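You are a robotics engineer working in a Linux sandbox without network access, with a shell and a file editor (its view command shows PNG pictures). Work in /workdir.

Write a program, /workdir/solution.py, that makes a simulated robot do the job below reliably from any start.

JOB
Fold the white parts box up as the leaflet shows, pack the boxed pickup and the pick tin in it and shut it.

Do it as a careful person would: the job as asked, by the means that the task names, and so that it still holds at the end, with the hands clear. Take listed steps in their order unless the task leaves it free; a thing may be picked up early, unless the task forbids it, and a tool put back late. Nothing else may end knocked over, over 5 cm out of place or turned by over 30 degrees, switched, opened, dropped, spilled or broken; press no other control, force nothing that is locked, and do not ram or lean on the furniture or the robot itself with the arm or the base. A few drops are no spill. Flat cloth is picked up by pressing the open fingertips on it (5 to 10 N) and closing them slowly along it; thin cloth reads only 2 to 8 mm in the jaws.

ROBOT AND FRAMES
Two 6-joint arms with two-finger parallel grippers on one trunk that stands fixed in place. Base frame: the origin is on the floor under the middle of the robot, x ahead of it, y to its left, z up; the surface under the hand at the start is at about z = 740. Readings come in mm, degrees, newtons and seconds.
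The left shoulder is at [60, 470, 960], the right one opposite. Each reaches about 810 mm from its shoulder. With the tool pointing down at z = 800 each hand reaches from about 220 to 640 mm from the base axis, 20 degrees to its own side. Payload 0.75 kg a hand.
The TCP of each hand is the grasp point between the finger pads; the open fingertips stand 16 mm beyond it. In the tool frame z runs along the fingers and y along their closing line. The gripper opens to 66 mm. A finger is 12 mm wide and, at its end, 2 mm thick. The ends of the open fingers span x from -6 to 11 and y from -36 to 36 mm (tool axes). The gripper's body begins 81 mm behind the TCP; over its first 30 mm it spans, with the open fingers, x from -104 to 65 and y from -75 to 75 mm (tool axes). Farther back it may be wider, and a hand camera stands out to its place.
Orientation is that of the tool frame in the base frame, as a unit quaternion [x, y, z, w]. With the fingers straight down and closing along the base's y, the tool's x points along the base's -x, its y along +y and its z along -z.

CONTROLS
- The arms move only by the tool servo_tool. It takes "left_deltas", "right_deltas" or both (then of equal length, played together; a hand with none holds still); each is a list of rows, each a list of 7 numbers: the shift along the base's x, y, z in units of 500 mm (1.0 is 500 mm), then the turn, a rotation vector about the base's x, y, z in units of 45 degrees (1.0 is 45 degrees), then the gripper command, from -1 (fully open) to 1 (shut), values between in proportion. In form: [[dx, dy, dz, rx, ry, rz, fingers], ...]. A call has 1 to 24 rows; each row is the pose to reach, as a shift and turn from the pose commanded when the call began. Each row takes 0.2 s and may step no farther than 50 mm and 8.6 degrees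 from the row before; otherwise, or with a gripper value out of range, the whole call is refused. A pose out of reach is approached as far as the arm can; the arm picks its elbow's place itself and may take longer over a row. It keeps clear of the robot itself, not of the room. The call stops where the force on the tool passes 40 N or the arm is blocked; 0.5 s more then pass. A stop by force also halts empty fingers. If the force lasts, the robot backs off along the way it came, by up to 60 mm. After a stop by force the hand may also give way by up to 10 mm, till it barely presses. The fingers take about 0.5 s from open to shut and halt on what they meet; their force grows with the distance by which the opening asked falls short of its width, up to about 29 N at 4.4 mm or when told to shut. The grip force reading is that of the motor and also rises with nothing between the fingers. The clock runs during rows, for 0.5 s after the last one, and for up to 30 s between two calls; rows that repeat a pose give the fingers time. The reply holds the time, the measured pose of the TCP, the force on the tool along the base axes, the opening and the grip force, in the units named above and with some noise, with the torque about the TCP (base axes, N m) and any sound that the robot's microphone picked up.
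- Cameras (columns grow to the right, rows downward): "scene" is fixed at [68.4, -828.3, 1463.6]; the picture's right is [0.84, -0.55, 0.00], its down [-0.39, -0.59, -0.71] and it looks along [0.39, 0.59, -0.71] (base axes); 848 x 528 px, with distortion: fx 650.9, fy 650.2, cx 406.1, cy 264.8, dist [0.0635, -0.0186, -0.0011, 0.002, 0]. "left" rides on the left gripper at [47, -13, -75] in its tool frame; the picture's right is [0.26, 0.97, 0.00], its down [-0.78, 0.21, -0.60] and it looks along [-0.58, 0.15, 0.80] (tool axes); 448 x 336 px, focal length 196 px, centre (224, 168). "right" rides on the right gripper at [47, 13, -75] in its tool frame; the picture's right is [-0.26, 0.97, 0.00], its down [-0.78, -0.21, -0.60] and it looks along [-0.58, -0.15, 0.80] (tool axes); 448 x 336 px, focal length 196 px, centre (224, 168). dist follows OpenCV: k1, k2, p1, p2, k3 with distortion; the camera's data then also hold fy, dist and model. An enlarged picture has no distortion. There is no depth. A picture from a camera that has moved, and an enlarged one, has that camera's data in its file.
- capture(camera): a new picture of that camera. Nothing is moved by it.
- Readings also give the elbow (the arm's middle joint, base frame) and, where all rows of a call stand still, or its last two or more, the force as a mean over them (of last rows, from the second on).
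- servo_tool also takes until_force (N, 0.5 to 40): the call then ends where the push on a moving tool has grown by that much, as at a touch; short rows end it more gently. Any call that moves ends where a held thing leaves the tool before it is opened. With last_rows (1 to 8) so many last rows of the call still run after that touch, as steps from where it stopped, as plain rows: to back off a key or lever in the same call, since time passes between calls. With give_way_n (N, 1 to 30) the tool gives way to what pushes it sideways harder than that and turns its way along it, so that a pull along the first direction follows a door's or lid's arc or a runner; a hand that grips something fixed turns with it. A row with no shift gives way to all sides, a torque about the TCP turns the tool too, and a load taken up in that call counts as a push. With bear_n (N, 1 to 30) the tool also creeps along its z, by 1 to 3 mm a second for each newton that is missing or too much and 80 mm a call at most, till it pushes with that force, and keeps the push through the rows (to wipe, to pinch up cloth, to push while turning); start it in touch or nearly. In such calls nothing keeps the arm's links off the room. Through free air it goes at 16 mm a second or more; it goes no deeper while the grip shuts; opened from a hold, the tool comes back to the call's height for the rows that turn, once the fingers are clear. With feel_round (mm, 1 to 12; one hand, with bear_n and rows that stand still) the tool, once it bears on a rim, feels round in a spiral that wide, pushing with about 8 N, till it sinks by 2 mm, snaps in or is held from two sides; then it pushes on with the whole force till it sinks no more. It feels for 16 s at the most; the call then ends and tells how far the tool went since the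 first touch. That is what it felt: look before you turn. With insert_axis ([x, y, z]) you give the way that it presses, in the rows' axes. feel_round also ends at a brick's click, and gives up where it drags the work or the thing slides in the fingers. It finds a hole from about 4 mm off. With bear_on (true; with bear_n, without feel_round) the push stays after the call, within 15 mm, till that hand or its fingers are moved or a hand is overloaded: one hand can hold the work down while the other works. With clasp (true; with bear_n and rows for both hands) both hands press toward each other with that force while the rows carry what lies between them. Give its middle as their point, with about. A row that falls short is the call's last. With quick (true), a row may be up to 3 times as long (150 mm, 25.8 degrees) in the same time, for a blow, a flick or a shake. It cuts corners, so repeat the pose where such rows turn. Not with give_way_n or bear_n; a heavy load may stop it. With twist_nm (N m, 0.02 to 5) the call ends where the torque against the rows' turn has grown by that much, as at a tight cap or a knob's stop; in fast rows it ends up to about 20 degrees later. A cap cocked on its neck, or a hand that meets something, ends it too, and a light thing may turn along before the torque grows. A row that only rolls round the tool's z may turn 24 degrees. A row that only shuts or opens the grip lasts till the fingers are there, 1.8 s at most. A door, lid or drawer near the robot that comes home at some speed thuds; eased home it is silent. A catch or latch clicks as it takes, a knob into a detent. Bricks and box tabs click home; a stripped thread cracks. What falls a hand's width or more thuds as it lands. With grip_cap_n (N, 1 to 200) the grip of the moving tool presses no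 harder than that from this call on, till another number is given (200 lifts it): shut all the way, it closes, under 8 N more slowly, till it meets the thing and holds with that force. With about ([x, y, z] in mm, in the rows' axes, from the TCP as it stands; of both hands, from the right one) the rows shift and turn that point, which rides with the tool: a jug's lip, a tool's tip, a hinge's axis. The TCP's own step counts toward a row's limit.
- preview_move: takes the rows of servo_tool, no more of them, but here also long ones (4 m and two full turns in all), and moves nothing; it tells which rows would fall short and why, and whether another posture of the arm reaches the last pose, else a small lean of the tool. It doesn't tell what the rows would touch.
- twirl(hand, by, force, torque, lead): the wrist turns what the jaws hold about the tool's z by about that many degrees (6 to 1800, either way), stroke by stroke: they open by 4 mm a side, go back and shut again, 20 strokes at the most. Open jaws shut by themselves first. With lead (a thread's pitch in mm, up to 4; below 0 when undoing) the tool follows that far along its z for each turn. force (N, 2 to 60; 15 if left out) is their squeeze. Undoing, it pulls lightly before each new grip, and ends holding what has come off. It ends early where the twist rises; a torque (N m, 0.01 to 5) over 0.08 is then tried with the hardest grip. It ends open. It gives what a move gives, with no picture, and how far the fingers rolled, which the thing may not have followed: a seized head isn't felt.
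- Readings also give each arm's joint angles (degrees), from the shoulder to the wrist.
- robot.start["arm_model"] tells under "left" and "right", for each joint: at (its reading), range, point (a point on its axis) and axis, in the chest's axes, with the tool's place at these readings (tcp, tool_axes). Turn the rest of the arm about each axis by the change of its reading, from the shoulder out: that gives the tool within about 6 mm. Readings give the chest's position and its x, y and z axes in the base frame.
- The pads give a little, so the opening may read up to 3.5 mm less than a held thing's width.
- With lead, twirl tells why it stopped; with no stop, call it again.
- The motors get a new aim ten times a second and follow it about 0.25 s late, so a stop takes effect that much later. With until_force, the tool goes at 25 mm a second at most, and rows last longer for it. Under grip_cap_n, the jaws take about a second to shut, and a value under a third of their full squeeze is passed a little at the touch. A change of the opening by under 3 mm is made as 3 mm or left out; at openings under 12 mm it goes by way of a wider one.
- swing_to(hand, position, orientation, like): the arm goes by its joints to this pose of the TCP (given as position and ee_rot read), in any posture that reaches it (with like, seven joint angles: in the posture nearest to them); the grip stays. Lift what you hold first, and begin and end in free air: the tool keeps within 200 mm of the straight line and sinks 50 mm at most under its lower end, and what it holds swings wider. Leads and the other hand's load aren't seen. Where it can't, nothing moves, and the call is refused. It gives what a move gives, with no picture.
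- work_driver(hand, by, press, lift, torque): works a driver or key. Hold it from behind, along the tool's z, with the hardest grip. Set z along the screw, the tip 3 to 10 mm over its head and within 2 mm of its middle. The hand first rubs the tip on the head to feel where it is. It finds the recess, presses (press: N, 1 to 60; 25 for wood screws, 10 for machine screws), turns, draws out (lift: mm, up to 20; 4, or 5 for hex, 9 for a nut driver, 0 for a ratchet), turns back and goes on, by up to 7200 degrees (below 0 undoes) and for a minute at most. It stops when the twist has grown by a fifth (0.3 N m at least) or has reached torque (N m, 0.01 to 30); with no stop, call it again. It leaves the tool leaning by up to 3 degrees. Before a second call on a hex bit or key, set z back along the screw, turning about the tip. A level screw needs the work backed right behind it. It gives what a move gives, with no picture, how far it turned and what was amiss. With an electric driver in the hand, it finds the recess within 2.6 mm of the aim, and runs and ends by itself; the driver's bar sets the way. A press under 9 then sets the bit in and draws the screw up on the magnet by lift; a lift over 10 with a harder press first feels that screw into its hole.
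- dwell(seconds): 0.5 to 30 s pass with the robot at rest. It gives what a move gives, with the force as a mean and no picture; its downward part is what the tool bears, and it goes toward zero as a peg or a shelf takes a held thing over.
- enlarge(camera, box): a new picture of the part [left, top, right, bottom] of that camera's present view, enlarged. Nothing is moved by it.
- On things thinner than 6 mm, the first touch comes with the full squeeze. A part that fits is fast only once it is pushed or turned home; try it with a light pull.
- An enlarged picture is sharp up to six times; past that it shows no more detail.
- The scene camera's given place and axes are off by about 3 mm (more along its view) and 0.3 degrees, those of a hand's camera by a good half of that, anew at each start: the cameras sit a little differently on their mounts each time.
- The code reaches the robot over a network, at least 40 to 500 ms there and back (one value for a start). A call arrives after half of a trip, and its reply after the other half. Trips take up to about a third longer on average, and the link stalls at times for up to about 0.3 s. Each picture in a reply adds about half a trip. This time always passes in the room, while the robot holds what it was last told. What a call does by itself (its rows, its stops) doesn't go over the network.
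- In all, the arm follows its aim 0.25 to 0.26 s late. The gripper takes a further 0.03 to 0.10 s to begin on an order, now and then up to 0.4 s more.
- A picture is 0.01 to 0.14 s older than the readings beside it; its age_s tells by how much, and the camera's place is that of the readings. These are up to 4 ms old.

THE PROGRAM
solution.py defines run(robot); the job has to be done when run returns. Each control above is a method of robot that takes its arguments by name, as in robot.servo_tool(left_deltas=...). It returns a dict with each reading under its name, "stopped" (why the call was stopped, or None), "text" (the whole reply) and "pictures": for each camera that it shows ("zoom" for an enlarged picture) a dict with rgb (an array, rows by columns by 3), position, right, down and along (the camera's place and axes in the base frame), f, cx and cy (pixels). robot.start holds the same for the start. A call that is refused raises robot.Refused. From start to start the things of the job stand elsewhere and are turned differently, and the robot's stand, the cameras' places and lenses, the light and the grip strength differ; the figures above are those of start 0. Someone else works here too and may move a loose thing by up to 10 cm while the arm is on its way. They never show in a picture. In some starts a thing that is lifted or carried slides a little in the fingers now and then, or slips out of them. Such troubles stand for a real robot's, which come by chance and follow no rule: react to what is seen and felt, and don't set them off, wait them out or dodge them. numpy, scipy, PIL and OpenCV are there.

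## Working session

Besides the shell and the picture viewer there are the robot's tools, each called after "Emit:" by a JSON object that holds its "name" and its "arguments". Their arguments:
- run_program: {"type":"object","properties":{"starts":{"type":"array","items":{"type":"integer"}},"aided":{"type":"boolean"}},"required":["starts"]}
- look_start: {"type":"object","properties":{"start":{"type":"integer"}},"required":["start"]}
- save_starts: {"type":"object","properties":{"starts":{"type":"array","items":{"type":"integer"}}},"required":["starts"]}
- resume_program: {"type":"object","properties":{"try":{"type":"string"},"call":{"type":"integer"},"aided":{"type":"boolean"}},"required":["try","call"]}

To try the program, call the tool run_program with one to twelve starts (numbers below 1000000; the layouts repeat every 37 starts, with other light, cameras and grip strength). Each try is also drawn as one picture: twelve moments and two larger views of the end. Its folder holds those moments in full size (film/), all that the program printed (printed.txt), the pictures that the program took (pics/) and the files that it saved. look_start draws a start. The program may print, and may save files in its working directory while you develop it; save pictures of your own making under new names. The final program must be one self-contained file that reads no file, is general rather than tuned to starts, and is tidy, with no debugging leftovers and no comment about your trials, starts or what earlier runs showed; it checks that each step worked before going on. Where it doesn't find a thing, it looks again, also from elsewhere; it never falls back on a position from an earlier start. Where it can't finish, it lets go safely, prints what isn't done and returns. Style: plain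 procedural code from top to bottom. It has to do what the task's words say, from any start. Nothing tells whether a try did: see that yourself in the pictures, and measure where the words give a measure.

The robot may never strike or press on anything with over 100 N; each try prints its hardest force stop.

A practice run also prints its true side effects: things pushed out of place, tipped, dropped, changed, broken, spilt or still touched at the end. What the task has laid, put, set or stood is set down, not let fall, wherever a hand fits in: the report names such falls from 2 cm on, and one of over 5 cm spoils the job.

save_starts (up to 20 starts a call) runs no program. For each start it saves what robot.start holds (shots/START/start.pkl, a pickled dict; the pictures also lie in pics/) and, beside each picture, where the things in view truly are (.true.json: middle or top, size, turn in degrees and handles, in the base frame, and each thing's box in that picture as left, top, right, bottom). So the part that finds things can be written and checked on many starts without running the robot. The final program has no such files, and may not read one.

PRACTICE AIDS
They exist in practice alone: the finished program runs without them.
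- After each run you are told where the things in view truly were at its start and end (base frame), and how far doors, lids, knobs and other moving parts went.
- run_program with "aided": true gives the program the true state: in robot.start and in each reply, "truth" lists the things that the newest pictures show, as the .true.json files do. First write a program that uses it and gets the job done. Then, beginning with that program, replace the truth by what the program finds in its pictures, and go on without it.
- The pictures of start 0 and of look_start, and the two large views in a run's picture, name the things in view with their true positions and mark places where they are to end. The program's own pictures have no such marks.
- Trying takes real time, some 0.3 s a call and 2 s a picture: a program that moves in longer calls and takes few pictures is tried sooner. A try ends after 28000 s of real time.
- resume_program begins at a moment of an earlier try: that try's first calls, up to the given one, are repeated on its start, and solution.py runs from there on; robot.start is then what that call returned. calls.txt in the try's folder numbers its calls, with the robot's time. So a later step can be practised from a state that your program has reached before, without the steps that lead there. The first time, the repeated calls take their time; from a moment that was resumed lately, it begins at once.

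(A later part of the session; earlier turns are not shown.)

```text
truly, at the start (base frame, mm): white parts box middle [448.0, -93.0, 741.0], turned 163.0 degrees; boxed pickup middle [469.0, 239.0, 750.0], turned 166.0 degrees; white parts box inside top [448.0, -95.0, 743.0], turned 163.0 degrees; pick tin middle [315.0, 116.0, 749.0], turned 7.0 degrees; white parts box right side middle [341.0, -60.0, 741.0], turned to 0.0 degrees (shut 90.0, open 0.0); white parts box right back ear middle [310.0, -162.0, 741.0], turned to 0.0 degrees (shut 90.0, open 0.0); white parts box right front ear middle [374.0, 43.0, 741.0], turned to -0.0 degrees (shut 90.0, open 0.0); white parts box back wall middle [416.0, -196.0, 741.0], turned to -0.0 degrees (shut 90.0, open 0.0); white parts box right lid wing middle [288.0, -266.0, 741.0], turned to 0.0 degrees (shut 90.0, open 0.0); white parts box inner wall middle [498.0, 64.0, 741.0], turned to -0.0 degrees (shut 90.0, open 0.0); white parts box wall top middle [489.0, 36.0, 741.0], turned to -0.0 degrees (shut 90.0, open 0.0); white parts box front wall middle [480.0, 9.0, 741.0], turned to -0.0 degrees (shut 90.0, open 0.0); white parts box lid middle [386.0, -293.0, 741.0], turned to 0.0 degrees (shut 90.0, open 0.0); green power plug middle [433.0, 388.0, 745.0], turned -90.0 degrees; green power lead middle [340.0, 421.0, 743.0]; white parts box left side middle [555.0, -127.0, 741.0], turned to 0.0 degrees (shut 90.0, open 0.0)
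truly, at the end (base frame, mm): white parts box middle [380.0, 33.0, 741.0], turned 162.0 degrees; boxed pickup middle [469.0, 239.0, 750.0], turned 166.0 degrees; white parts box inside top [380.0, 32.0, 743.0], turned 162.0 degrees; pick tin middle [326.0, 228.0, 749.0], turned 67.0 degrees; green power lead middle [340.0, 421.0, 743.0]; bush nut middle [291.0, -555.0, 753.0], turned -90.0 degrees; bush nut middle [291.0, -597.0, 753.0], turned -90.0 degrees; red jack plug middle [423.0, 527.0, 747.0], turned -90.0 degrees; green power plug middle [433.0, 452.0, 745.0], turned -90.0 degrees; green power plug middle [433.0, 388.0, 745.0], turned -90.0 degrees; bush nut middle [291.0, -639.0, 753.0], turned -90.0 degrees; peg board middle [274.0, -660.0, 749.0], turned -90.0 degrees; white parts box lid flap middle [287.0, -259.0, 744.0], turned to 0.5 degrees (shut 90.0, open 0.0); white parts box left lid wing middle [413.0, -200.0, 744.0], turned to 1.2 degrees (shut 90.0, open 0.0); white parts box lid middle [317.0, -166.0, 743.0], turned to -0.9 degrees (shut 90.0, open 0.0); white parts box wall top middle [415.0, 141.0, 785.0], turned to 32.4 degrees (shut 90.0, open 0.0)
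truly, parts that move: white parts box right side turns from 90 (shut) to 0 (open) degrees: 0 at the start, 0 to 157.9 on the way, 91.6 at the end; white parts box right back ear turns from 90 (shut) to 0 (open) degrees: 0 at the start, -60.9 to 172 on the way, 94.6 at the end; white parts box right front ear turns from 90 (shut) to 0 (open) degrees: -0 at the start, -60.6 to 172 on the way, 89.4 at the end; white parts box back wall turns from 90 (shut) to 0 (open) degrees: -0 at the start, -0.5 to 13.7 on the way, 3.7 at the end; white parts box right lid wing turns from 90 (shut) to 0 (open) degrees: 0 at the start, 0 to 0.3 on the way, 0.2 at the end; white parts box inner wall turns from 90 (shut) to 0 (open) degrees: -0 at the start, -0.3 to 136.3 on the way, 78.9 at the end; white parts box wall top turns from 90 (shut) to 0 (open) degrees: -0 at the start, -15.4 to 60.5 on the way, 32.4 at the end; white parts box front wall turns from 90 (shut) to 0 (open) degrees: -0 at the start, -0.8 to 90.6 on the way, 86.7 at the end
close_front: the left hand cannot reach its work
close_front: the inner wall does not go down
close_front: the tabs do not click home
close_front: the left hand was stopped on its way
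Not done: close front, raise wings and flap, pack, shut

start 83: the program ran to its end; ended at 1116 s after 508 calls; force stops 1, the hardest at 43 N; side effects: none; picture: runs/079_start83/film.png
truly, at the start (base frame, mm): white parts box middle [406.0, -213.0, 741.0], turned -171.0 degrees; boxed pickup middle [608.0, 135.0, 750.0], turned -8.0 degrees; white parts box inside top [406.0, -215.0, 743.0], turned -171.0 degrees; pick tin middle [423.0, 111.0, 749.0], turned -96.0 degrees; white parts box back wall middle [423.0, -319.0, 741.0], turned to -0.0 degrees (shut 90.0, open 0.0); white parts box left side middle [517.0, -196.0, 741.0], turned to 0.0 degrees (shut 90.0, open 0.0); white parts box left back ear middle [533.0, -301.0, 741.0], turned to 0.0 degrees (shut 90.0, open 0.0); white parts box front wall middle [389.0, -107.0, 741.0], turned to -0.0 degrees (shut 90.0, open 0.0); white parts box right side middle [295.0, -231.0, 741.0], turned to -0.0 degrees (shut 90.0, open 0.0); white parts box right back ear middle [312.0, -336.0, 741.0], turned to 0.0 degrees (shut 90.0, open 0.0); white parts box left front ear middle [500.0, -89.0, 741.0], turned to -0.0 degrees (shut 90.0, open 0.0); white parts box lid middle [439.0, -420.0, 741.0], turned to 0.0 degrees (shut 90.0, open 0.0); white parts box wall top middle [385.0, -79.0, 741.0], turned to -0.0 degrees (shut 90.0, open 0.0); white parts box left lid wing middle [540.0, -407.0, 741.0], turned to 0.0 degrees (shut 90.0, open 0.0); white parts box inner wall middle [380.0, -51.0, 741.0], turned to -0.0 degrees (shut 90.0, open 0.0); white parts box right front ear middle [279.0, -124.0, 741.0], turned to -0.0 degrees (shut 90.0, open 0.0)
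truly, at the end (base frame, mm): white parts box middle [380.0, -91.0, 741.0], turned 177.0 degrees; boxed pickup middle [608.0, 135.0, 750.0], turned -8.0 degrees; white parts box inside top [380.0, -92.0, 743.0], turned 177.0 degrees; pick tin middle [422.0, 237.0, 749.0], turned 54.0 degrees; white parts box lid flap middle [366.0, -397.0, 742.0], turned to 0.1 degrees (shut 90.0, open 0.0); white parts box right lid wing middle [269.0, -298.0, 742.0], turned to 0.2 degrees (shut 90.0, open 0.0); red jack plug middle [473.0, 427.0, 747.0], turned -90.0 degrees; green power lead middle [390.0, 321.0, 743.0]; bush nut middle [341.0, -655.0, 753.0], turned -90.0 degrees; white parts box lid middle [370.0, -300.0, 742.0], turned to -0.0 degrees (shut 90.0, open 0.0); green power plug middle [483.0, 352.0, 745.0], turned -90.0 degrees; bush nut middle [341.0, -697.0, 753.0], turned -90.0 degrees; white parts box left lid wing middle [472.0, -308.0, 742.0], turned to 0.2 degrees (shut 90.0, open 0.0); green power plug middle [483.0, 288.0, 745.0], turned -90.0 degrees; bush nut middle [341.0, -739.0, 753.0], turned -90.0 degrees; white parts box right back ear middle [272.0, -185.0, 769.0], turned to -44.0 degrees (shut 90.0, open 0.0)
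truly, parts that move: white parts box back wall turns from 90 (shut) to 0 (open) degrees: -0 at the start, -0.1 to 0.3 on the way, 0 at the end; white parts box left side turns from 90 (shut) to 0 (open) degrees: 0 at the start, 0 to 123.6 on the way, 54.5 at the end; white parts box left back ear turns from 90 (shut) to 0 (open) degrees: 0 at the start, -3.1 to 100.2 on the way, 18.6 at the end; white parts box front wall turns from 90 (shut) to 0 (open) degrees: -0 at the start, -0.1 to 0.5 on the way, 0 at the end; white parts box right side turns from 90 (shut) to 0 (open) degrees: -0 at the start, -0 to 163.4 on the way, 96.6 at the end; white parts box right back ear turns from 90 (shut) to 0 (open) degrees: 0 at the start, -78.8 to 0.1 on the way, -44 at the end; white parts box left front ear turns from 90 (shut) to 0 (open) degrees: -0 at the start, -0 to 0.4 on the way, 0.2 at the end; white parts box lid turns from 90 (shut) to 0 (open) degrees: 0 at the start, -0.3 to 0.1 on the way, -0 at the end
turn_ears_in: the right hand meets something on its way
turn_ears_in: the right hand meets something on its way
turn_ears_in: the right hand meets something on its way
turn_ears_in: the right hand meets something on its way
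Not done: turn ears in, close front, raise wings and flap, pack, shut

start 69: the program ran to its end; ended at 1709 s after 849 calls; force stops 1, the hardest at 40 N; side effects: none; picture: runs/079_start69/film.png
truly, at the start (base frame, mm): white parts box middle [380.0, -82.0, 741.0], turned -175.0 degrees; boxed pickup middle [499.0, 181.0, 750.0], turned 0.0 degrees; white parts box inside top [380.0, -84.0, 743.0], turned -175.0 degrees; pick tin middle [324.0, 248.0, 749.0], turned -24.0 degrees; white parts box right side middle [268.0, -92.0, 741.0], turned to -0.0 degrees (shut 90.0, open 0.0); white parts box back wall middle [390.0, -189.0, 741.0], turned to -0.0 degrees (shut 90.0, open 0.0); white parts box front wall middle [370.0, 25.0, 741.0], turned to -0.0 degrees (shut 90.0, open 0.0); white parts box right back ear middle [278.0, -199.0, 741.0], turned to 0.0 degrees (shut 90.0, open 0.0); white parts box inner wall middle [365.0, 82.0, 741.0], turned to -0.0 degrees (shut 90.0, open 0.0); white parts box right front ear middle [259.0, 15.0, 741.0], turned to -0.0 degrees (shut 90.0, open 0.0); white parts box wall top middle [368.0, 54.0, 741.0], turned to -0.0 degrees (shut 90.0, open 0.0); white parts box left side middle [492.0, -72.0, 741.0], turned to 0.0 degrees (shut 90.0, open 0.0); green power plug middle [433.0, 338.0, 745.0], turned -90.0 degrees; green power lead middle [340.0, 371.0, 743.0]; white parts box left back ear middle [501.0, -178.0, 741.0], turned to 0.0 degrees (shut 90.0, open 0.0); white parts box left front ear middle [482.0, 35.0, 741.0], turned to -0.0 degrees (shut 90.0, open 0.0)
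truly, at the end (base frame, mm): white parts box middle [398.0, -48.0, 741.0], turned 180.0 degrees; white parts box inside top [398.0, -49.0, 743.0], turned 180.0 degrees; bush nut middle [291.0, -605.0, 753.0], turned -90.0 degrees; bush nut middle [291.0, -647.0, 753.0], turned -90.0 degrees; green power lead middle [340.0, 371.0, 743.0]; red jack plug middle [423.0, 477.0, 747.0], turned -90.0 degrees; bush nut middle [291.0, -689.0, 753.0], turned -90.0 degrees; green power plug middle [433.0, 402.0, 745.0], turned -90.0 degrees; peg board middle [274.0, -710.0, 749.0], turned -90.0 degrees; green power plug middle [433.0, 338.0, 745.0], turned -90.0 degrees; machine head middle [276.0, -883.0, 759.0], turned 90.0 degrees; machine head middle [276.0, -938.0, 759.0], turned 90.0 degrees
truly, parts that move: white parts box right side turns from 90 (shut) to 0 (open) degrees: -0 at the start, -0 to 159.2 on the way, 91.1 at the end; white parts box back wall turns from 90 (shut) to 0 (open) degrees: -0 at the start, -1 to 90.6 on the way, 87.7 at the end; white parts box front wall turns from 90 (shut) to 0 (open) degrees: -0 at the start, -0.2 to 90.6 on the way, 89.5 at the end; white parts box right back ear turns from 90 (shut) to 0 (open) degrees: 0 at the start, -64.3 to 172 on the way, 89.5 at the end; white parts box inner wall turns from 90 (shut) to 0 (open) degrees: -0 at the start, -0.3 to 109 on the way, 87.8 at the end; white parts box right front ear turns from 90 (shut) to 0 (open) degrees: -0 at the start, -64 to 172 on the way, 89.6 at the end; white parts box wall top turns from 90 (shut) to 0 (open) degrees: -0 at the start, -0 to 97.2 on the way, 91.4 at the end; white parts box left side turns from 90 (shut) to 0 (open) degrees: 0 at the start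, 0 to 154.3 on the way, 89.8 at the end
close_front: the left hand was stopped
The box is folded, packed and shut.
```

```bash
cd /workdir; for s in 34 71 83; do echo "=== $s"; awk '/STEP raise_sides/{p=1} p' runs/079_start$s/log.txt | grep -E "look|bite|FAILED|STEP|slide|STOP|done inset|press " | cut -c1-170 | head -42; done
```

```text
=== 34
STEP raise_sides 0
  slide [ 271.8 -195.7   31.2] [175.9  81.3   0. ] -31.24294901029565 {'left': (25, array([ 55., 110.,   3.])), 'right': (25, array([   0., -210.,    3.]))}
  look30 l40/40  box=[ 271.1 -195.7   31.3] off=[-2.9  2.3  0.3]
  look31 r122/131  box=[ 273.1 -194.3   31.5] off=[-0.9  3.7  0.5]
  look32 s472/493  box=[370.  -44.5   3. ] off=[-1.   3.5 -0. ]
  look33 r176/177  box=[370.2 -45.3   3.2] off=[-0.8  2.7  0.2]
FAILED the right hand was stopped as it pressed 
STEP raise_sides 1
  look34 s274/277 s434/503 Sf=37~1(0) Eff=-9~1(0) Ebf=-11~2(0) Sn=0~1(0) Efn=0~1(0) Ebn=0~1(-0) box=[369.8 -44.8   3.1] off=[-1.2  4.2  0.1]
  slide [369.8 -44.8   3.1] [13.1 54.2  0. ] -3.056374504909569 {'left': (25, array([  0., 110.,   3.])), 'right': (25, array([   0., -210.,    3.]))}
  look37 l85/101 Sf=37~1(0) Eff=-9~1(0) box=[367.9 -44.7   3.2] off=[-3.1  4.3  0.2] BAD
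  look38 r100/118 Sf=37~1(0) Eff=-9~1(0) box=[368.8 -44.4   3.4] off=[-2.2  4.6  0.4] BAD
  look39 s427/503  box=[378.9   6.9  -0.9] off=[-1.1  4.9  0.1]
  look40 r174/174 Sf=37~1(0) box=[378.9   5.8  -0.8] off=[-1.1  3.8  0.2] BAD
bite near side -0 r #133 tip=[-78.5 -18.4   2.1] miss=[-1.3 -3.4 -0.9] F=[ 3  6 15] w=65.2/0.0 | 
done inset 9 r #135 tip=[-88.9 -13.8   3.6] miss=[-8.5  1.2 -2.2] F=[-9 -8 22] w=47.9/9.3 | Sn=42
  look41 s316/390 r85/85 s431/503 r153/153 Sn=16~0(16) box=[381.9   8.1  -1.7] off=[-1.1  4.1  0.3]
  look42 r136/154 Sf=37~1(0) Ebf=-11~1(0) box=[381.1   7.   -1.6] off=[-1.9  3.   0.4] BAD
bite near side 16 r #146 tip=[-76.5 -15.2   3.3] miss=[-0.9 -0.2  0.3] F=[ 2  7 17] w=66.1/0.0 | Sn=16 box=382,4,-2 t0
done inset 11 r #148 tip=[-82.5 -15.1   5. ] miss=[-4.9 -0.1  0.2] F=[-8 -7 23] w=49.6/7.6 | Sn=60
  look43 s314/390 r60/62 s416/503 r117/130 Sn=27~0(27) box=[384.4   8.1  -2.2] off=[-0.6  4.1 -0.2]
  look44 r132/156 Sf=37~1(0) Ebf=-11~1(0) box=[384.1   7.4  -2.2] off=[-0.9  3.4 -0.2] BAD
bite near side 27 r #159 tip=[-72.7 -13.6   3.4] miss=[-0.3  1.4  0.4] F=[ 3  5 16] w=66.1/1.0 | Sn=27 box=385,4,-2 t0
done inset 14 r #161 tip=[-77.6 -12.9   4.5] miss=[-0.4  2.1 -2.9] F=[-4 -2 17] w=38.9/0.8 | Sn=87
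  look45 s309/390 r62/65 s413/497 r132/134 Sn=44~0(44) box=[390.5  11.   -3.1] off=[-0.5  4.  -0.1]
  look46 r122/138 Sf=37~1(0) Ebf=-11~1(0) box=[390.3   9.9  -3.1] off=[-0.7  2.9 -0.1] BAD
bite near side 44 r #172 tip=[-64.4 -17.8   3.1] miss=[-0.4 -2.8  0.1] F=[ 3  4 19] w=66.1/0.1 | Sn=44 box=390,6,-3 t0
done inset 22 r #174 tip=[-71.3 -15.6   5. ] miss=[-6.7 -0.6  1.5] F=[-10  -9  30] w=9.8/0.0 | Sn=134 Efn=-3 Ebn=-3
  look47 s286/365 r40/40 s410/498 r124/129 Sn=71~0(72) Efn=-2~0(-1) Ebn=-1~0(-1) box=[397.3  10.8  -3.5] off=[-0.7  3.8  0.5]
  slide [397.3  10.8  -3.5] [-92.3 -51.6   0. ] 3.51950979410299 {'left': (25, array([  0., 110.,   3.])), 'right': (25, array([   0., -210.,    3.]))}
  look48 l72/97 Sf=37~1(0) Eff=-9~1(0) box=[396.6  10.8  -3.4] off=[-1.4  3.8  0.6] BAD
  look49 r101/117 Eff=-9~1(0) box=[397.5  12.   -3.4] off=[-0.5  5.   0.6] BAD
  look50 s402/497  box=[316.8 -27.3  -1. ] off=[-1.2  3.7 -0. ]
  slide [316.8 -27.3  -1. ] [-14.6  -8.    0. ] 0.0 {'right': (25, array([  0., -20.,   3.]))}
  look51 r107/143 Sf=37~1(0) Eff=-9~1(0) Ebf=-11~1(0) box=[317.2 -27.5  -1. ] off=[-0.8  3.5 -0. ] BAD
  look52 s405/497  box=[305.8 -35.3  -0.6] off=[-1.2  3.7  0.4]
  look53 r76/155 Sf=36~1(0) Eff=-9~1(0) Ebf=-11~1(0) box=[309.  -35.5  -0.4] off=[2.  3.5 0.6] BAD
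bite far side 36 r #212 tip=[ 67.8 -15.7   3.4] miss=[-0.2 -0.7  0.4] F=[-4 -5 19] w=66.1/0.1 | 
done inset 18 r #214 tip=[ 71.2 -17.4   4.4] miss=[ 1.8 -2.4  0.2] F=[ 2 -1 19] w=6.2/0.0 | box=311,-40,-1 t0
  look54 s376/383 r36/37 s400/494 r80/110 Sf=77~1(0) Eff=-6~1(0) Ebf=-1~1(0) box=[305.8 -36.5  -0.8] off=[-1.2  3.5  0.2]
  look55 l104/106 Sf=77~1(0) Eff=-6~1(0) box=[305.5 -37.   -0.8] off=[-1.5  3.   0.2] BAD
  look56 r41/70 Sf=77~1(0) Eff=-6~1(0) box=[306.1 -36.5  -0.6] off=[-0.9  3.5  0.4] BAD
=== 71
STEP raise_sides 0
  slide [ 274.6 -195.5   31.3] [173.4  82.5   0. ] -31.274583521098357 {'left': (25, array([ 55., 110.,   3.])), 'right': (25, array([   0., -210.,    3.]))}
  look29 l41/41  box=[ 273.6 -195.3   31.5] off=[-0.4  2.7  0.5]
  look30 r142/147  box=[ 273.9 -194.8   31.5] off=[-0.1  3.2  0.5]
  look31 s495/503  box=[372.6 -42.    1.7] off=[ 0.6  4.  -0.3]
  look32 r180/181  box=[372.5 -42.8   2. ] off=[ 0.5  3.2 -0. ]
FAILED the right hand was stopped as it pressed 
STEP raise_sides 1
  look33 s277/277 s481/503 Sf=45~1(0) Eff=-5~1(0) Ebf=-4~1(0) Sn=-0~1(0) Efn=0~1(0) Ebn=-1~2(0) box=[371.6 -43.    1.9] off=[ 0.6  4.  -0.1]
  slide [371.6 -43.    1.9] [10.1 52.7  0. ] 0.0 {'right': (25, array([  0., -20.,   3.]))}
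  look36 r81/117 Sf=45~1(0) Eff=-5~1(0) box=[371. -44.   2.] off=[-0.  3.  0.] BAD
  look37 s475/503  box=[379.    6.2  -1.3] off=[ 0.   4.2 -0.3]
  look38 r170/170 Sf=45~1(0) box=[378.8   5.5  -1.1] off=[-0.2  3.5 -0.1] BAD
bite near side -0 r #118 tip=[-77.5 -17.7   3.2] miss=[-0.3 -2.7  0.2] F=[ 5  8 15] w=65.0/0.2 | 
done inset 9 r #120 tip=[-94.5 -25.7   4.3] miss=[  3.7 -10.7 -17.6] F=[-2 -1  3] w=0.0/17.7 | Sn=6 box=368,-4,0 t0
  look39 s224/242 r74/74 s337/355 r136/136 Sf=45~1(0) Ebf=-4~1(0) Sn=6~1(6) box=[373.7   0.5  -0.3] off=[ 0.7  4.5 -0.3] BAD
  look40 r132/150 Sf=45~1(0) box=[373.4  -0.6  -0.2] off=[ 0.4  3.4 -0.2] BAD
bite near side 6 r #129 tip=[-77.  -16.    3.4] miss=[ 0.1 -1.   0.4] F=[ 1  3 16] w=66.0/0.1 | box=373,-4,0 t0
done inset 9 r #131 tip=[-86.6 -13.5   4.9] miss=[-6.4  1.5 -0.9] F=[-8 -5 21] w=47.8/10.8 | Sn=46
  look41 s189/198 r53/57 s302/311 r126/130 Sf=45~1(0) Ebf=-4~1(0) Sn=19~0(19) box=[377.8   1.1  -0.7] off=[-0.2  4.1  0.3] BAD
  look42 r172/172 Sf=45~1(0) Ebf=-4~1(0) box=[377.6   0.9  -0.7] off=[-0.4  3.9  0.3] BAD
bite near side 19 r #140 tip=[-75.2 -15.7   3.4] miss=[-0.3 -0.7  0.4] F=[ 3  6 18] w=66.0/1.4 | Sn=19 box=378,-3,-1 t0
done inset 12 r #142 tip=[-86.3 -15.4   5.1] miss=[-7.9 -0.4 -0.9] F=[-9 -7 21] w=45.2/10.5 | Sn=60
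  look43 s229/246 r77/78 s330/359 r141/141 Sf=45~1(0) Ebf=-4~1(0) Sn=27~0(28) box=[381.   -0.5  -0.7] off=[-0.   3.5  0.3] BAD
  look44 r130/158 Sf=45~1(0) Ebf=-4~1(0) box=[381.   -0.9  -0.7] off=[0.  3.1 0.3] BAD
bite near side 27 r #151 tip=[-72.8 -16.    3.7] miss=[-0.5 -1.   0.7] F=[ 2  5 18] w=66.0/0.0 | Sn=28 box=380,-5,-1 t0
done inset 14 r #153 tip=[-82.3 -16.7   5.2] miss=[-7.  -1.7 -0.5] F=[-9 -7 23] w=43.6/9.0 | Sn=74
  look45 s204/220 r66/67 s304/332 r127/140 Sf=45~1(0) Ebf=-4~1(0) Sn=34~0(35) box=[385.7  -2.   -0.7] off=[0.7 4.  0.3] BAD
  look46 r155/160 Sf=45~1(0) Ebf=-5~1(0) box=[385.7  -2.1  -0.8] off=[0.7 3.9 0.2] BAD
bite near side 34 r #162 tip=[-68.8 -16.8   3.5] miss=[ 0.2 -1.8  0.5] F=[ 4  6 18] w=66.0/0.6 | Sn=35 box=385,-6,-1 t0
done inset 18 r #164 tip=[-72.5 -18.5   5.1] miss=[-3.5 -3.5  2.1] F=[-8 -7 26] w=9.6/6.1 | Sn=135 Efn=-2 Ebn=-2
  look47 s208/243 r43/44 s311/350 r127/131 Sf=46~1(0) Ebf=-5~1(0) Sn=70~0(71) Efn=-1~0(-1) Ebn=-1~0(-1) box=[389.6  -3.3  -0.7] off=[0.6 3.7 0.3] BAD
  slide [389.6  -3.3  -0.7] [-87.3 -32.7   0. ] 0.0 {'right': (25, array([  0., -20.,   3.]))}
  look48 r83/115 Sf=46~1(0) Eff=-5~1(0) Ebf=-5~1(0) box=[389.2  -2.8  -0.8] off=[0.2 4.2 0.2] BAD
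  look49 s376/447  box=[307.5 -30.4   3.2] off=[-0.5  3.6  0.2]
  look50 r99/131 Sf=45~1(0) Eff=-5~1(0) Ebf=-5~1(0) box=[309.2 -30.4   3.8] off=[1.2 3.6 0.8] BAD
bite far side 45 r #184 tip=[ 63.2 -15.8   3.8] miss=[ 0.4 -0.8  0.8] F=[ 0  2 20] w=66.0/0.6 | 
done inset 24 r #186 tip=[ 65.3 -16.4   5. ] miss=[ 0.3 -1.4  0.1] F=[ 3  2 17] w=6.4/0.1 | box=310,-34,3 t0
  look51 s203/206 r32/32 s238/300 r79/107 Sf=82~1(0) Eff=-6~1(0) Ebf=-5~1(0) box=[307.3 -30.8   3. ] off=[ 0.3  3.2 -0. ] BAD
  look52 l96/100 Sf=82~1(0) Eff=-6~1(0) box=[306.2 -31.1   3.1] off=[-0.8  2.9  0.1] BAD
  look53 NOFIT r15/20 Sf=82~1(0) Eff=-6~1(0) Ebf=-5~1(0) box=[306.2 -31.1   3.1] off=[-0.8  2.9  0.1]
  look54 s232/279 Sf=82~1(0) Eff=-6~1(0) Ebf=-5~1(0) box=[306.8 -30.6   3. ] off=[-0.2  3.4  0. ] BAD
=== 83
STEP raise_sides 0
  slide [ 414.1 -212.5    9.4] [ -2.6 119.5   0. ] -9.425852822205886 {'left': (24, array([  0., 165.,   3.])), 'right': (25, array([   0., -210.,    3.]))}
  look26 l169/169  box=[ 414.3 -212.2    9.3] off=[8.3 0.8 0.3]
  look27 r127/139  box=[ 415.2 -211.3    9.2] off=[9.2 1.7 0.2]
  look28 s479/479  box=[ 397.4 -110.4    2.3] off=[7.4 1.6 0.3]
  look29 r172/172  box=[ 399.8 -110.5    2.2] off=[9.8 1.5 0.2]
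bite near side -1 r #81 tip=[-78.9 -17.2   2.4] miss=[-1.8 -2.2 -0.6] F=[ 4  4 14] w=66.0/1.1 | 
done inset 9 r #83 tip=[-85.4 -14.3   4. ] miss=[-5.3  0.7 -1.7] F=[-7 -2 19] w=48.5/6.7 | Sn=45
  look30 s253/255 r83/84 s359/368 r141/142 Sn=19~0(20) box=[ 404.  -109.2    2.3] off=[9.  2.8 0.3]
  slide [ 404.  -109.2    2.3] [-11.4  14.7   0. ] 0.0 {'right': (25, array([  0., -20.,   3.]))}
  look31 r163/172  box=[ 403.8 -110.4    2.1] off=[8.8 1.6 0.1]
  look32 s464/466  box=[391.5 -96.    3. ] off=[ 9.5  2.  -0. ]
  look33 r165/165  box=[391.5 -96.5   2.9] off=[ 9.5  1.5 -0.1]
bite near side 19 r #102 tip=[-74.8 -15.9   2.9] miss=[ 0.2 -0.9 -0.1] F=[ 5  5 16] w=66.0/0.0 | 
done inset 12 r #104 tip=[-76.8 -15.4   4.5] miss=[-0.4 -0.4  0.2] F=[-9 -5 24] w=50.4/9.0 | Sn=70
  look34 s251/253 r85/87 s347/366 r144/146 Sn=32~0(33) box=[397.3 -96.    2.6] off=[9.3 2.  0.6]
  look35 r166/166  box=[397.1 -96.2   2.5] off=[9.1 1.8 0.5]
bite near side 32 r #112 tip=[-71.5 -16.2   2.6] miss=[-1.4 -1.2 -0.4] F=[ 3  4 17] w=66.0/1.2 | Sn=33 box=387,-99,2 t0
   STOP stopped in row 9 (right hand): the held thing left the tool; the commanded pose is now the measured one
done inset 16 r #114 tip=[-72.6 -15.6   4. ] miss=[0. 0. 0.] F=[0 0 6] w=12.0/1.2 | Sn=127
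  look36 s217/220 r64/66 s270/302 r119/122 Sn=71~0(72) Efn=-1~1(-1) Ebn=-1~0(-1) box=[409.7 -94.7   2. ] off=[ 9.7  2.3 -0. ]
  slide [409.7 -94.7   2. ] [-17.7   0.3   0. ] 0.0 {'right': (25, array([  0., -20.,   3.]))}
  look37 r150/156  box=[409.2 -95.3   1.8] off=[ 9.2  1.7 -0.2]
  look38 s413/456  box=[397.8 -96.6   2.3] off=[8.8 2.4 0.3]
  look39 r129/129  box=[398.4 -95.3   2.2] off=[9.4 3.7 0.2]
bite far side -1 r #133 tip=[ 78.9 -15.2   4. ] miss=[ 1.7 -0.2  1. ] F=[-10  -6  21] w=64.1/0.0 | 
done inset 9 r #135 tip=[ 97.7 -17.1   7.5] miss=[ -0.4  -2.1 -14.4] F=[0 1 1] w=0.0/2.9 | Sf=8 box=395,-98,1 t0
  look40 s321/360 r12/14 s437/481 r72/74 Sf=6~1(7) box=[407.6 -92.2   0.8] off=[8.6 2.8 0.8]
  slide [407.6 -92.2   0.8] [-15.6  -2.6   0. ] 0.0 {'right': (25, array([  0., -20.,   3.]))}
  look41 r146/154  box=[407.2 -92.8   0.7] off=[8.2 2.2 0.7]
  look42 s420/463  box=[397.1 -96.7   1.1] off=[9.1 2.3 0.1]
  look43 r125/125  box=[397.5 -96.    1.1] off=[9.5 3.  0.1]
bite far side 6 r #153 tip=[ 76.7 -13.7   3.5] miss=[-0.4  1.3  0.5] F=[-9 -5 21] w=66.0/0.0 | 
done inset 9 r #155 tip=[ 85.3 -12.2   5.3] miss=[ 4.9  2.8 -0.6] F=[-3 -1 17] w=47.5/9.7 | Sf=48 box=387,-99,1 t0
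  look44 s309/346 r14/15 s423/460 r75/77 Sf=18~1(20) box=[395.4 -96.4   1.2] off=[8.4 2.6 0.2]
  look45 r124/125  box=[395.6 -95.7   1.2] off=[8.6 3.3 0.2]
bite far side 18 r #164 tip=[ 76.6 -15.5   3.7] miss=[ 1.5 -0.5  0.7] F=[-2 -3 21] w=66.0/0.0 | Sf=20
done inset 11 r #166 tip=[ 84.  -14.8   5.4] miss=[ 5.4  0.2 -0.8] F=[ 5  3 12] w=44.9/8.6 | Sf=62 box=385,-99,0 t0
  look46 s301/323 r17/17 s418/440 r81/81 Sf=27~1(28) box=[393.2 -96.1   0.6] off=[8.2 1.9 0.6]
  look47 r117/124  box=[393.2 -95.6   0.7] off=[8.2 2.4 0.7]
bite far side 27 r #175 tip=[ 72.7 -15.2   3.6] miss=[ 0.5 -0.2  0.6] F=[-1 -1 20] w=66.0/0.4 | Sf=28
done inset 14 r #177 tip=[ 81.9 -14.3   5.7] miss=[ 5.7  0.7 -0.8] F=[ 3  2 14] w=41.0/8.7 | Sf=71 Sn=71 box=380,-99,0 t0
```

```bash
cd /workdir; echo "=== 83"; awk '/bite far side 27/{p=1} p' runs/079_start83/log.txt | grep -E "look|bite|FAILED|STEP|slide|STOP|done inset|press |ear" | cut -c1-190 | head -30; echo; for s in 34 71 67; do grep -B4 "FAILED the right hand was stopped as it pressed" runs/079_start$s/log.txt | cut -c1-260; done;  grep -B4 "FAILED" runs/079_start97/log.txt | cut -c1-200
```

```text
=== 83
bite far side 27 r #175 tip=[ 72.7 -15.2   3.6] miss=[ 0.5 -0.2  0.6] F=[-1 -1 20] w=66.0/0.4 | Sf=28
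done inset 14 r #177 tip=[ 81.9 -14.3   5.7] miss=[ 5.7  0.7 -0.8] F=[ 3  2 14] w=41.0/8.7 | Sf=71 Sn=71 box=380,-99,0 t0
  look48 s304/322 r17/17 s422/440 r81/81 Sf=34~1(34) box=[389.3 -95.9   0.8] off=[8.3 2.1 0.8]
  look49 r120/124  box=[389.4 -95.4   0.9] off=[8.4 2.6 0.9]
bite far side 34 r #186 tip=[ 68.5 -15.2   4. ] miss=[-0.6 -0.2  1. ] F=[-8 -6 22] w=66.0/0.3 | Sf=34
   STOP stopped in row 11 (right hand): the held thing left the tool; the commanded pose is now the measured one
done inset 17 r #187 tip=[ 78.6 -13.3   6.3] miss=[0. 0. 0.] F=[-1 -2  1] w=43.7/0.9 | Sf=65 box=373,-99,1 t0
  look50 s284/302 r20/20 s412/430 r94/95 Sf=37~1(37) Eff=1~1(0) Ebf=-2~1(0) box=[381.3 -97.1   1.3] off=[8.3 1.9 0.3]
  look51 r120/124  box=[381.7 -96.5   1.4] off=[8.7 2.5 0.4]
bite far side 37 r #196 tip=[ 66.5 -14.1   3.8] miss=[-1.3  0.9  0.8] F=[-6 -5 24] w=66.0/0.0 | Sf=37
done inset 19 r #198 tip=[ 77.1 -11.6   5.7] miss=[8.  3.4 1.6] F=[ 5  0 15] w=6.7/0.1 | Sf=124 box=369,-100,1 t0
  look52 s281/297 r15/15 s386/410 r72/73 Sf=65~0(66) Eff=1~1(0) Ebf=-1~1(0) box=[374.9 -92.6   2.6] off=[8.9 2.4 0.6]
  slide [374.9 -92.6   2.6] [17.  -3.2  0. ] -2.5556268957007804 {'left': (25, array([  0., 110.,   3.])), 'right': (25, array([   0., -210.,    3.]))}
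  look53 l81/84  box=[374.4 -92.9   2.5] off=[8.4 2.1 0.5]
  look54 r96/112  box=[373.6 -91.2   2.8] off=[7.6 3.8 0.8]
  look55 s417/438  box=[389.5 -95.1   1.6] off=[8.5 2.9 0.6]
  look56 l96/99  box=[389.2 -95.2   1.6] off=[8.2 2.8 0.6]
  look57 NOFIT r26/26  box=[389.2 -95.2   1.6] off=[8.2 2.8 0.6]
  look58 s254/269  box=[389.2 -95.1   1.6] off=[8.2 2.9 0.6]
  look59 s278/299 r0/6 s284/378 r25/26 Sf=85~4(51) Eff=-11~3(0) Ebf=-1~1(0) box=[389.1 -95.1   1.6] off=[8.1 2.9 0.6] BAD
  look60 NOFIT r26/26 Sf=85~4(51) Eff=-11~3(0) box=[389.1 -95.1   1.6] off=[8.1 2.9 0.6]
  look61 s213/262 Sf=85~4(51) Eff=-10~2(0) box=[389.2 -95.    1.7] off=[8.2 3.  0.7] BAD
  look62 s274/294 r0/7 s279/374 r26/26 Sf=86~4(51) Eff=-8~2(0) Ebf=-1~1(0) box=[389.1 -95.2   1.6] off=[8.1 2.8 0.6] BAD
  look63 NOFIT r26/27 Sf=86~4(51) Eff=-8~2(0) box=[389.1 -95.2   1.6] off=[8.1 2.8 0.6]
  look64 s214/266 Sf=86~4(51) Eff=-8~2(0) box=[389.2 -95.1   1.7] off=[8.2 2.9 0.7] BAD
press far 13 179.9 r #254 tip=[ 43.7 -14.5   3.8] miss=[0.1 0.5 5.1] F=[-3 -1 22] w=0.0/19.2 | Sf=51
press far 15 179.8 r #255 tip=[ 43.8 -14.6   3.9] miss=[0.2 0.4 5.2] F=[-4 -2 26] w=0.0/20.0 | 
press far 17 179.7 r #256 tip=[ 43.8 -14.6   3.9] miss=[0.2 0.4 5.2] F=[-4 -1 26] w=0.0/20.0 | 
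press far 19 179.7 r #257 tip=[ 43.9 -14.6   3.9] miss=[0.3 0.4 5.2] F=[-4  0 30] w=0.0/19.7 | 
press far 21 179.7 r #258 tip=[ 43.9 -14.7   3.9] miss=[0.3 0.3 5.2] F=[-3 -2 32] w=0.0/19.5 | 

  look32 s472/493  box=[370.  -44.5   3. ] off=[-1.   3.5 -0. ]
  choose right margin 6 (1, 0)
  look33 r176/177  box=[370.2 -45.3   3.2] off=[-0.8  2.7  0.2]
   >> right hand out of reach, approached as far as the arm can: row 4 (row 4: the arm would meet the robot's body; short by 12.0 mm and 2.0 degrees)
FAILED the right hand was stopped as it pressed 
  look31 s495/503  box=[372.6 -42.    1.7] off=[ 0.6  4.  -0.3]
  choose right margin 8 (1, 0)
  look32 r180/181  box=[372.5 -42.8   2. ] off=[ 0.5  3.2 -0. ]
   >> right hand out of reach, approached as far as the arm can: row 4 (row 4: the arm would meet the robot's body; short by 9.0 mm and 1.0 degrees)
FAILED the right hand was stopped as it pressed 
  choose right margin 8 (1, 0)
  look59 r127/127  box=[404.2 -95.    3. ] off=[-3.8 -2.  -0. ]
   glide miss 10.7
   >> right hand out of reach, approached as far as the arm can: row 11 (row 11: joint 2 at its end (1 is at the shoulder); short by 10.0 mm and 1.0 degrees)
FAILED the right hand was stopped as it pressed 
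  look110 s307/338 r103/112 s351/384 r144/153 Wf=38~1(35) box=[393.7 -26.6  -5.2] off=[ 0.7  2.4 -0.2]
  choose right margin 6 (-1, 0)
  look111 r80/83  box=[393.7 -26.4  -5.4] off=[ 0.7  2.6 -0.4]
bite far wing 38 r #590 tip=[  59.2 -221.1    5.1] miss=[1.9 0.9 2.1] F=[-3 -1 24] w=65.9/0.0 | Wf=35 box=394,-29,-5 t0
FAILED the right hand cannot reach its work 
```

```bash
cd /workdir; for s in 60 90; do echo "=== $s"; awk '/CHECKPOINT curled/{p=1} p' runs/079_start$s/log.txt | awk '/STEP close_front 1/{exit} {print}' | grep -v "choose\|square" | sed -e 's/ l #[0-9]*//' -e 's/  */ /g' | cut -c1-150 | tail -42; done
```

```text
=== 60
 look76 s247/287 l58/128 s328/367 l81/144 F=39~1(38) T=14~2(1) I=8~2(24) Sn=85~0(91) box=[388.1 -42.7 -2. ] off=[1.1 3.3 0. ] BAD
 . tip=[ -0.6 136.6 57.7] miss=[-0.6 -0.5 -1.1] F=[-4 2 0] w=45.5/0.0 | 
 . tip=[ -1. 123.4 33.9] miss=[-1. 0.2 -1.7] F=[-3 4 1] w=29.7/0.0 | 
 . tip=[ -0.8 123. 34.1] miss=[-0.8 0.1 -1.8] F=[-4 4 4] w=2.6/32.6 | F=39 T=8 I=20
 . tip=[ -0.4 118.5 39.8] miss=[-0.4 -2.8 2.7] F=[-2 2 3] w=2.6/33.4 | F=47 T=14
 . tip=[ 0.2 118.2 41. ] miss=[ 0.2 -2.4 3.8] F=[-3 4 6] w=3.1/33.0 | T=24 I=24
 . tip=[ 0.3 121.5 37.6] miss=[ 0.3 -1.2 4. ] F=[-5 6 6] w=2.9/33.4 | F=42 T=41
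 . tip=[ 0.4 125.8 31.7] miss=[0.4 1.1 2. ] F=[-5 8 7] w=2.9/33.4 | F=33 T=60
 . tip=[ 0.1 121.3 37.5] miss=[ 0.1 -0.2 1.7] F=[ 5 -5 0] w=2.4/32.5 | F=41 T=43 I=15
 . tip=[ -0.1 120.6 38.3] miss=[-0.1 0.7 -0.3] F=[ 5 -5 -2] w=2.2/33.0 | F=43 T=36 I=13
 . tip=[ -2.6 120.1 36.1] miss=[-2.6 0.1 -2.5] F=[-3 4 0] w=44.2/0.0 | F=38 T=29 I=19
 . tip=[ -3.6 121.9 109. ] miss=[-3.6 -1.1 -1.4] F=[ 0 0 -2] w=56.3/0.1 | 
 look77 s255/288 l11/40 s316/351 l56/95 F=39~1(38) T=37~3(29) I=7~3(19) Sn=85~0(91) box=[388.4 -43. -2. ] off=[1.4 3. 0. ] BAD
CHECKPOINT broken call 366
 before tip=[105.6 47. 37.7] miss=[0. 0. 0.] F=[0 0 2] w=0.0/24.6 | 
 pushed tip=[92.7 47.2 47.7] miss=[4. 2.2 3.3] F=[12 -7 -2] w=0.0/25.0 | Sf=92
 after tip=[105.9 42.5 40.4] miss=[-0.8 -2.5 0.9] F=[-8 6 2] w=0.0/24.9 | 
 before tip=[-108. 43.3 38.2] miss=[0. 0. 0.] F=[ 0 -1 2] w=0.0/25.0 | 
 pushed tip=[-88.6 46.4 43.4] miss=[ 0.2 1.4 -1. ] F=[-7 8 2] w=0.0/24.6 | Sn=92
 after tip=[-104.2 46.2 40.7] miss=[2.5 1.2 1.2] F=[ 4 -6 -2] w=0.0/25.8 | Sn=91
 look78 l41/74 F=39~1(28) T=37~3(22) I=7~3(18) Sf=87~0(92) Sn=85~0(91) box=[389.8 -42.7 -1.6] off=[2.8 3.3 0.4] BAD
 . tip=[ 2.8 133.9 63.2] miss=[2.8 2.1 1. ] F=[-1 3 5] w=27.3/1.2 | F=8 T=48 I=40
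 . tip=[-0.6 95.5 73.2] miss=[-0.6 0. -0.5] F=[-3 3 5] w=52.1/0.2 | F=43 T=50
 . tip=[-0.7 78.6 73.3] miss=[-0.7 1. -1.6] F=[-3 4 4] w=66.0/0.0 | F=55 T=52
 . tip=[-0.4 62.4 63.9] miss=[-0.4 1.8 -2.8] F=[-2 2 4] w=66.0/0.0 | F=66 T=59 I=44
 . tip=[-0.3 58.9 52.6] miss=[-0.3 3.4 -5.4] F=[-3 3 6] w=52.6/0.9 | F=68 T=69 I=48
 STOP stopped in row 3 (left hand): the held thing left the tool; the commanded pose is now the measured one
 . tip=[ 2.6 55.7 51.2] miss=[0. 0. 0.] F=[-6 9 15] w=48.2/11.1 | F=65 T=46 I=75 box=388,-48,-2 t0
 . tip=[ 8.2 44.4 50.8] miss=[ 8.2 -2.4 14.4] F=[-3 7 21] w=44.0/9.1 | Eff=101 Efn=101 Ebn=101 F=68 T=34 I=87 box=392,-59,-3 t0
 . tip=[10.8 36.8 49.9] miss=[10.8 -6.9 26.6] F=[-6 13 26] w=43.1/11.2 | Sn=92 Ebn=108 F=70 T=28 I=93 box=393,-66,-4 t0
 . tip=[10.8 38.2 48.8] miss=[ 10.8 -13.6 32.4] F=[-1 5 27] w=37.8/22.3 | Eff=95 Efn=103 F=78 T=-0 I=119
pinch -2 tip=[ 2.3 59.8 51. ] lean=-0.4 F=[-2. 5. 7.] w=33.9/19.8 F=78.4 T=10.8 I=108.5 [388.0, -62.0, 741.0] 0
pinch 2 tip=[-0.1 62.9 52.5] lean=3.1 F=[ 5. -3. 1.] w=24.9/16.1 F=80.0 T=8.5 I=110.5 [387.0, -62.0, 741.0] 0
pinch 6 tip=[-1.3 64.8 53.3] lean=7.2 F=[ 7. -5. 4.] w=19.4/25.8 F=81.4 T=3.6 I=115.1 [386.0, -62.0, 741.0] 0
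pinch 6 tip=[-5. 66.8 53.5] lean=7.5 F=[ 4. -5. 2.] w=17.8/32.6 F=82.2 T=1.2 I=117.3 [384.0, -60.0, 741.0] 0
pinch 0 tip=[-5.1 66.7 54.3] lean=1.7 F=[-4. 6. 12.] w=17.8/33.2 F=82.7 T=5.9 I=113.4 [384.0, -59.0, 741.0] 0
pinch -6 tip=[-4.8 66.3 55.4] lean=-4.0 F=[-3. 3. 12.] w=18.0/33.1 F=83.2 T=10.2 I=109.7 [384.0, -59.0, 741.0] 0
pinch 0 tip=[-4.6 70.4 55.7] lean=0.9 F=[ 5. -5. 6.] w=0.0/24.7 F=62.3 T=30.1 I=90.7 [384.0, -60.0, 741.0] 0
pinch 7 tip=[-5. 70.6 55.5] lean=8.1 F=[ 4. -5. 6.] w=0.0/24.8 F=62.1 T=30.2 I=90.7 [384.0, -60.0, 741.0] 0
pinch 0 tip=[-4.8 70.8 55.6] lean=1.3 F=[-5. 6. 14.] w=0.0/24.0 F=61.9 T=30.2 I=90.7 [384.0, -60.0, 741.0] 0
up tip=[-13.6 71.4 88.4] lean=-0.3 F=[-0. 0. -2.] w=56.1/0.1 F=47.2 T=19.0 I=69.3 [384.0, -60.0, 741.0] 0
FAILED the inner wall does not go down 
=== 90
 . tip=[ 1.6 83.3 94.9] miss=[1.6 0.2 3.6] F=[-2 4 3] w=65.0/0.4 | F=71
 . tip=[ 1.5 64.6 93.3] miss=[1.5 0.2 3.6] F=[-2 3 4] w=65.0/0.7 | F=83
 . tip=[ -0.5 119.3 86.9] miss=[-0.5 0.8 0.4] F=[ 3 -1 -3] w=46.0/0.2 | F=58 T=5 I=23
 . tip=[ -0.1 155.9 57.5] miss=[-0.1 -0.1 0.9] F=[ 4 -1 -2] w=14.0/0.0 | F=40 T=3 I=19
 look96 s203/292 l58/102 s282/368 l57/101 F=39~1(40) T=14~2(3) I=8~2(19) box=[381.8 -50. -3.9] off=[3.8 5. 0.1] BAD
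 . tip=[ -0.1 136.5 59.4] miss=[-0.1 -0.6 0.7] F=[-3 2 1] w=47.3/0.0 | 
 . tip=[ 2. 122.2 35.8] miss=[ 2. -1.1 0.2] F=[-2 1 1] w=30.4/0.1 | 
 . tip=[ 2. 121.8 35.8] miss=[ 2. -1.1 0. ] F=[-1 1 2] w=2.6/32.9 | F=41 T=8 I=18
 . tip=[ 0.9 117.6 40.9] miss=[ 0.9 -3.8 3.8] F=[0 0 1] w=2.6/33.2 | F=48 T=16
 . tip=[ 1.1 117.5 41.1] miss=[ 1.1 -3.1 3.8] F=[-2 1 3] w=2.6/33.4 | T=30
 . tip=[ 1.1 120.7 37.5] miss=[ 1.1 -2.1 3.8] F=[-1 3 4] w=2.6/32.7 | F=42 T=46
 . tip=[ 1.2 124.4 32.8] miss=[ 1.2 -0.2 3. ] F=[-2 3 3] w=2.6/32.8 | F=35 T=63
 . tip=[ 0.7 121.1 37.4] miss=[ 0.7 -0.4 1.6] F=[ 7 -5 -3] w=2.3/32.8 | F=41 T=45 I=13
 . tip=[ 0.2 120.3 38.3] miss=[ 0.2 0.4 -0.2] F=[ 7 -6 -4] w=2.1/32.9 | F=43 T=38 I=10
 . tip=[ 0.1 119.7 38.7] miss=[ 0.1 -0.2 0.2] F=[-3 3 1] w=43.7/0.2 | F=40 T=31 I=14
 . tip=[ -2.2 122.9 113.6] miss=[-2.2 -0.1 3.2] F=[ 1 -1 -2] w=54.9/0.0 | 
 look97 s249/291 l23/32 s310/362 l61/85 F=39~1(40) T=37~2(31) I=8~2(14) box=[381.3 -49.3 -3.3] off=[ 4.3 4.7 -0.3] BAD
CHECKPOINT broken call 472
 before tip=[104.5 47.1 35.5] miss=[0. 0. 0.] F=[0 0 1] w=0.0/26.3 | 
 pushed tip=[89. 43.1 48.2] miss=[ 0.2 -1.9 3.7] F=[ 6 -4 -2] w=0.0/26.0 | Sf=92
 after tip=[108.5 42.2 43.7] miss=[ 1.8 -2.8 4.2] F=[-1 0 2] w=0.0/25.6 | Sf=90
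 before tip=[-106.6 45.4 36.8] miss=[0. 0. 0.] F=[-1 -1 1] w=0.0/25.7 | 
 pushed tip=[-91. 43.7 44.6] miss=[-2.3 -1.3 0.1] F=[-6 7 1] w=0.0/25.6 | Sn=92
 after tip=[-105.2 43.7 41.6] miss=[ 1.5 -1.3 2.1] F=[ 3 -5 -1] w=0.0/24.8 | Sn=91
 look98 l59/85 F=39~1(30) T=37~2(24) I=8~3(14) Sf=85~1(90) box=[381.8 -49.3 -3. ] off=[3.8 4.7 0. ] BAD
 . tip=[ 2.5 130.2 63.8] miss=[ 2.5 -1.3 1.6] F=[-2 3 4] w=27.3/0.4 | F=8 T=56 I=34
 . tip=[ 0.7 93.8 74.8] miss=[ 0.7 -1.5 1.2] F=[-2 3 4] w=52.0/0.7 | F=39 T=58
 . tip=[ 0.5 76. 74.6] miss=[ 0.5 -1.4 -0.1] F=[-3 2 4] w=66.0/0.8 | F=52 T=60
 . tip=[ 0.5 61.1 65.5] miss=[ 0.5 0.5 -1.3] F=[-2 2 4] w=66.0/0.6 | F=61 T=66 I=37
 STOP stopped in row 3 (left hand): the held thing left the tool; the commanded pose is now the measured one
 . tip=[ 0.8 58.1 53.6] miss=[0. 0. 0.] F=[0 1 4] w=52.0/1.3 | F=65 T=63 I=54
 . tip=[ 3.2 53.5 52.6] miss=[3.2 1.3 4.6] F=[-1 2 4] w=47.3/9.7 | Ebn=93 T=61 I=57 box=379,-59,-4 t0
 . tip=[ 6.5 45.3 52.2] miss=[ 6.5 -1.4 15.8] F=[-6 6 17] w=43.4/5.5 | Eff=98 Efn=96 Ebn=99 F=66 T=55 I=64 box=380,-67,-6 t0
 . tip=[ 8.8 38.2 49.6] miss=[ 8.8 -5.5 26.3] F=[-4 7 21] w=42.4/6.6 | Sf=92 Sn=92 Eff=103 Efn=103 F=72 T=46 I=74 box=381,-71,-6 t0
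 . tip=[ 8.5 39.8 47.8] miss=[ 8.5 -12. 31.4] F=[ 5 -4 23] w=37.7/19.6 | F=79 T=9 I=110
pinch -2 tip=[-3.4 63.8 52. ] lean=-1.6 F=[-5. 5. 2.] w=30.4/8.7 F=79.0 T=19.2 I=100.8 [374.0, -67.0, 741.0] 0
pinch 2 tip=[-2.3 68.1 54.8] lean=2.0 F=[ 6. -5. 1.] w=20.8/1.4 F=72.8 T=34.2 I=87.8 [375.0, -72.0, 741.0] 0
pinch 6 tip=[-3. 74.5 51.2] lean=5.3 F=[ 6. -6. -1.] w=11.7/0.0 F=39.5 T=32.5 I=71.9 [374.0, -100.0, 742.0] 0
pinch 6 tip=[-3.8 77.5 48.3] lean=5.3 F=[ 4. -5. -2.] w=0.0/26.1 F=39.4 T=28.0 I=64.9 [374.0, -100.0, 741.0] 0
pinch 0 tip=[-1.4 80.8 48.8] lean=-0.5 F=[-2. 3. 0.] w=0.0/25.9 F=39.4 T=28.0 I=64.9 [374.0, -100.0, 741.0] 0
up tip=[-3.6 81.1 99.1] lean=-0.8 F=[ 2. -2. -2.] w=55.9/0.0 F=37.9 T=28.1 I=64.9 [373.0, -124.0, 742.0] 0
FAILED the inner wall does not go down 
```

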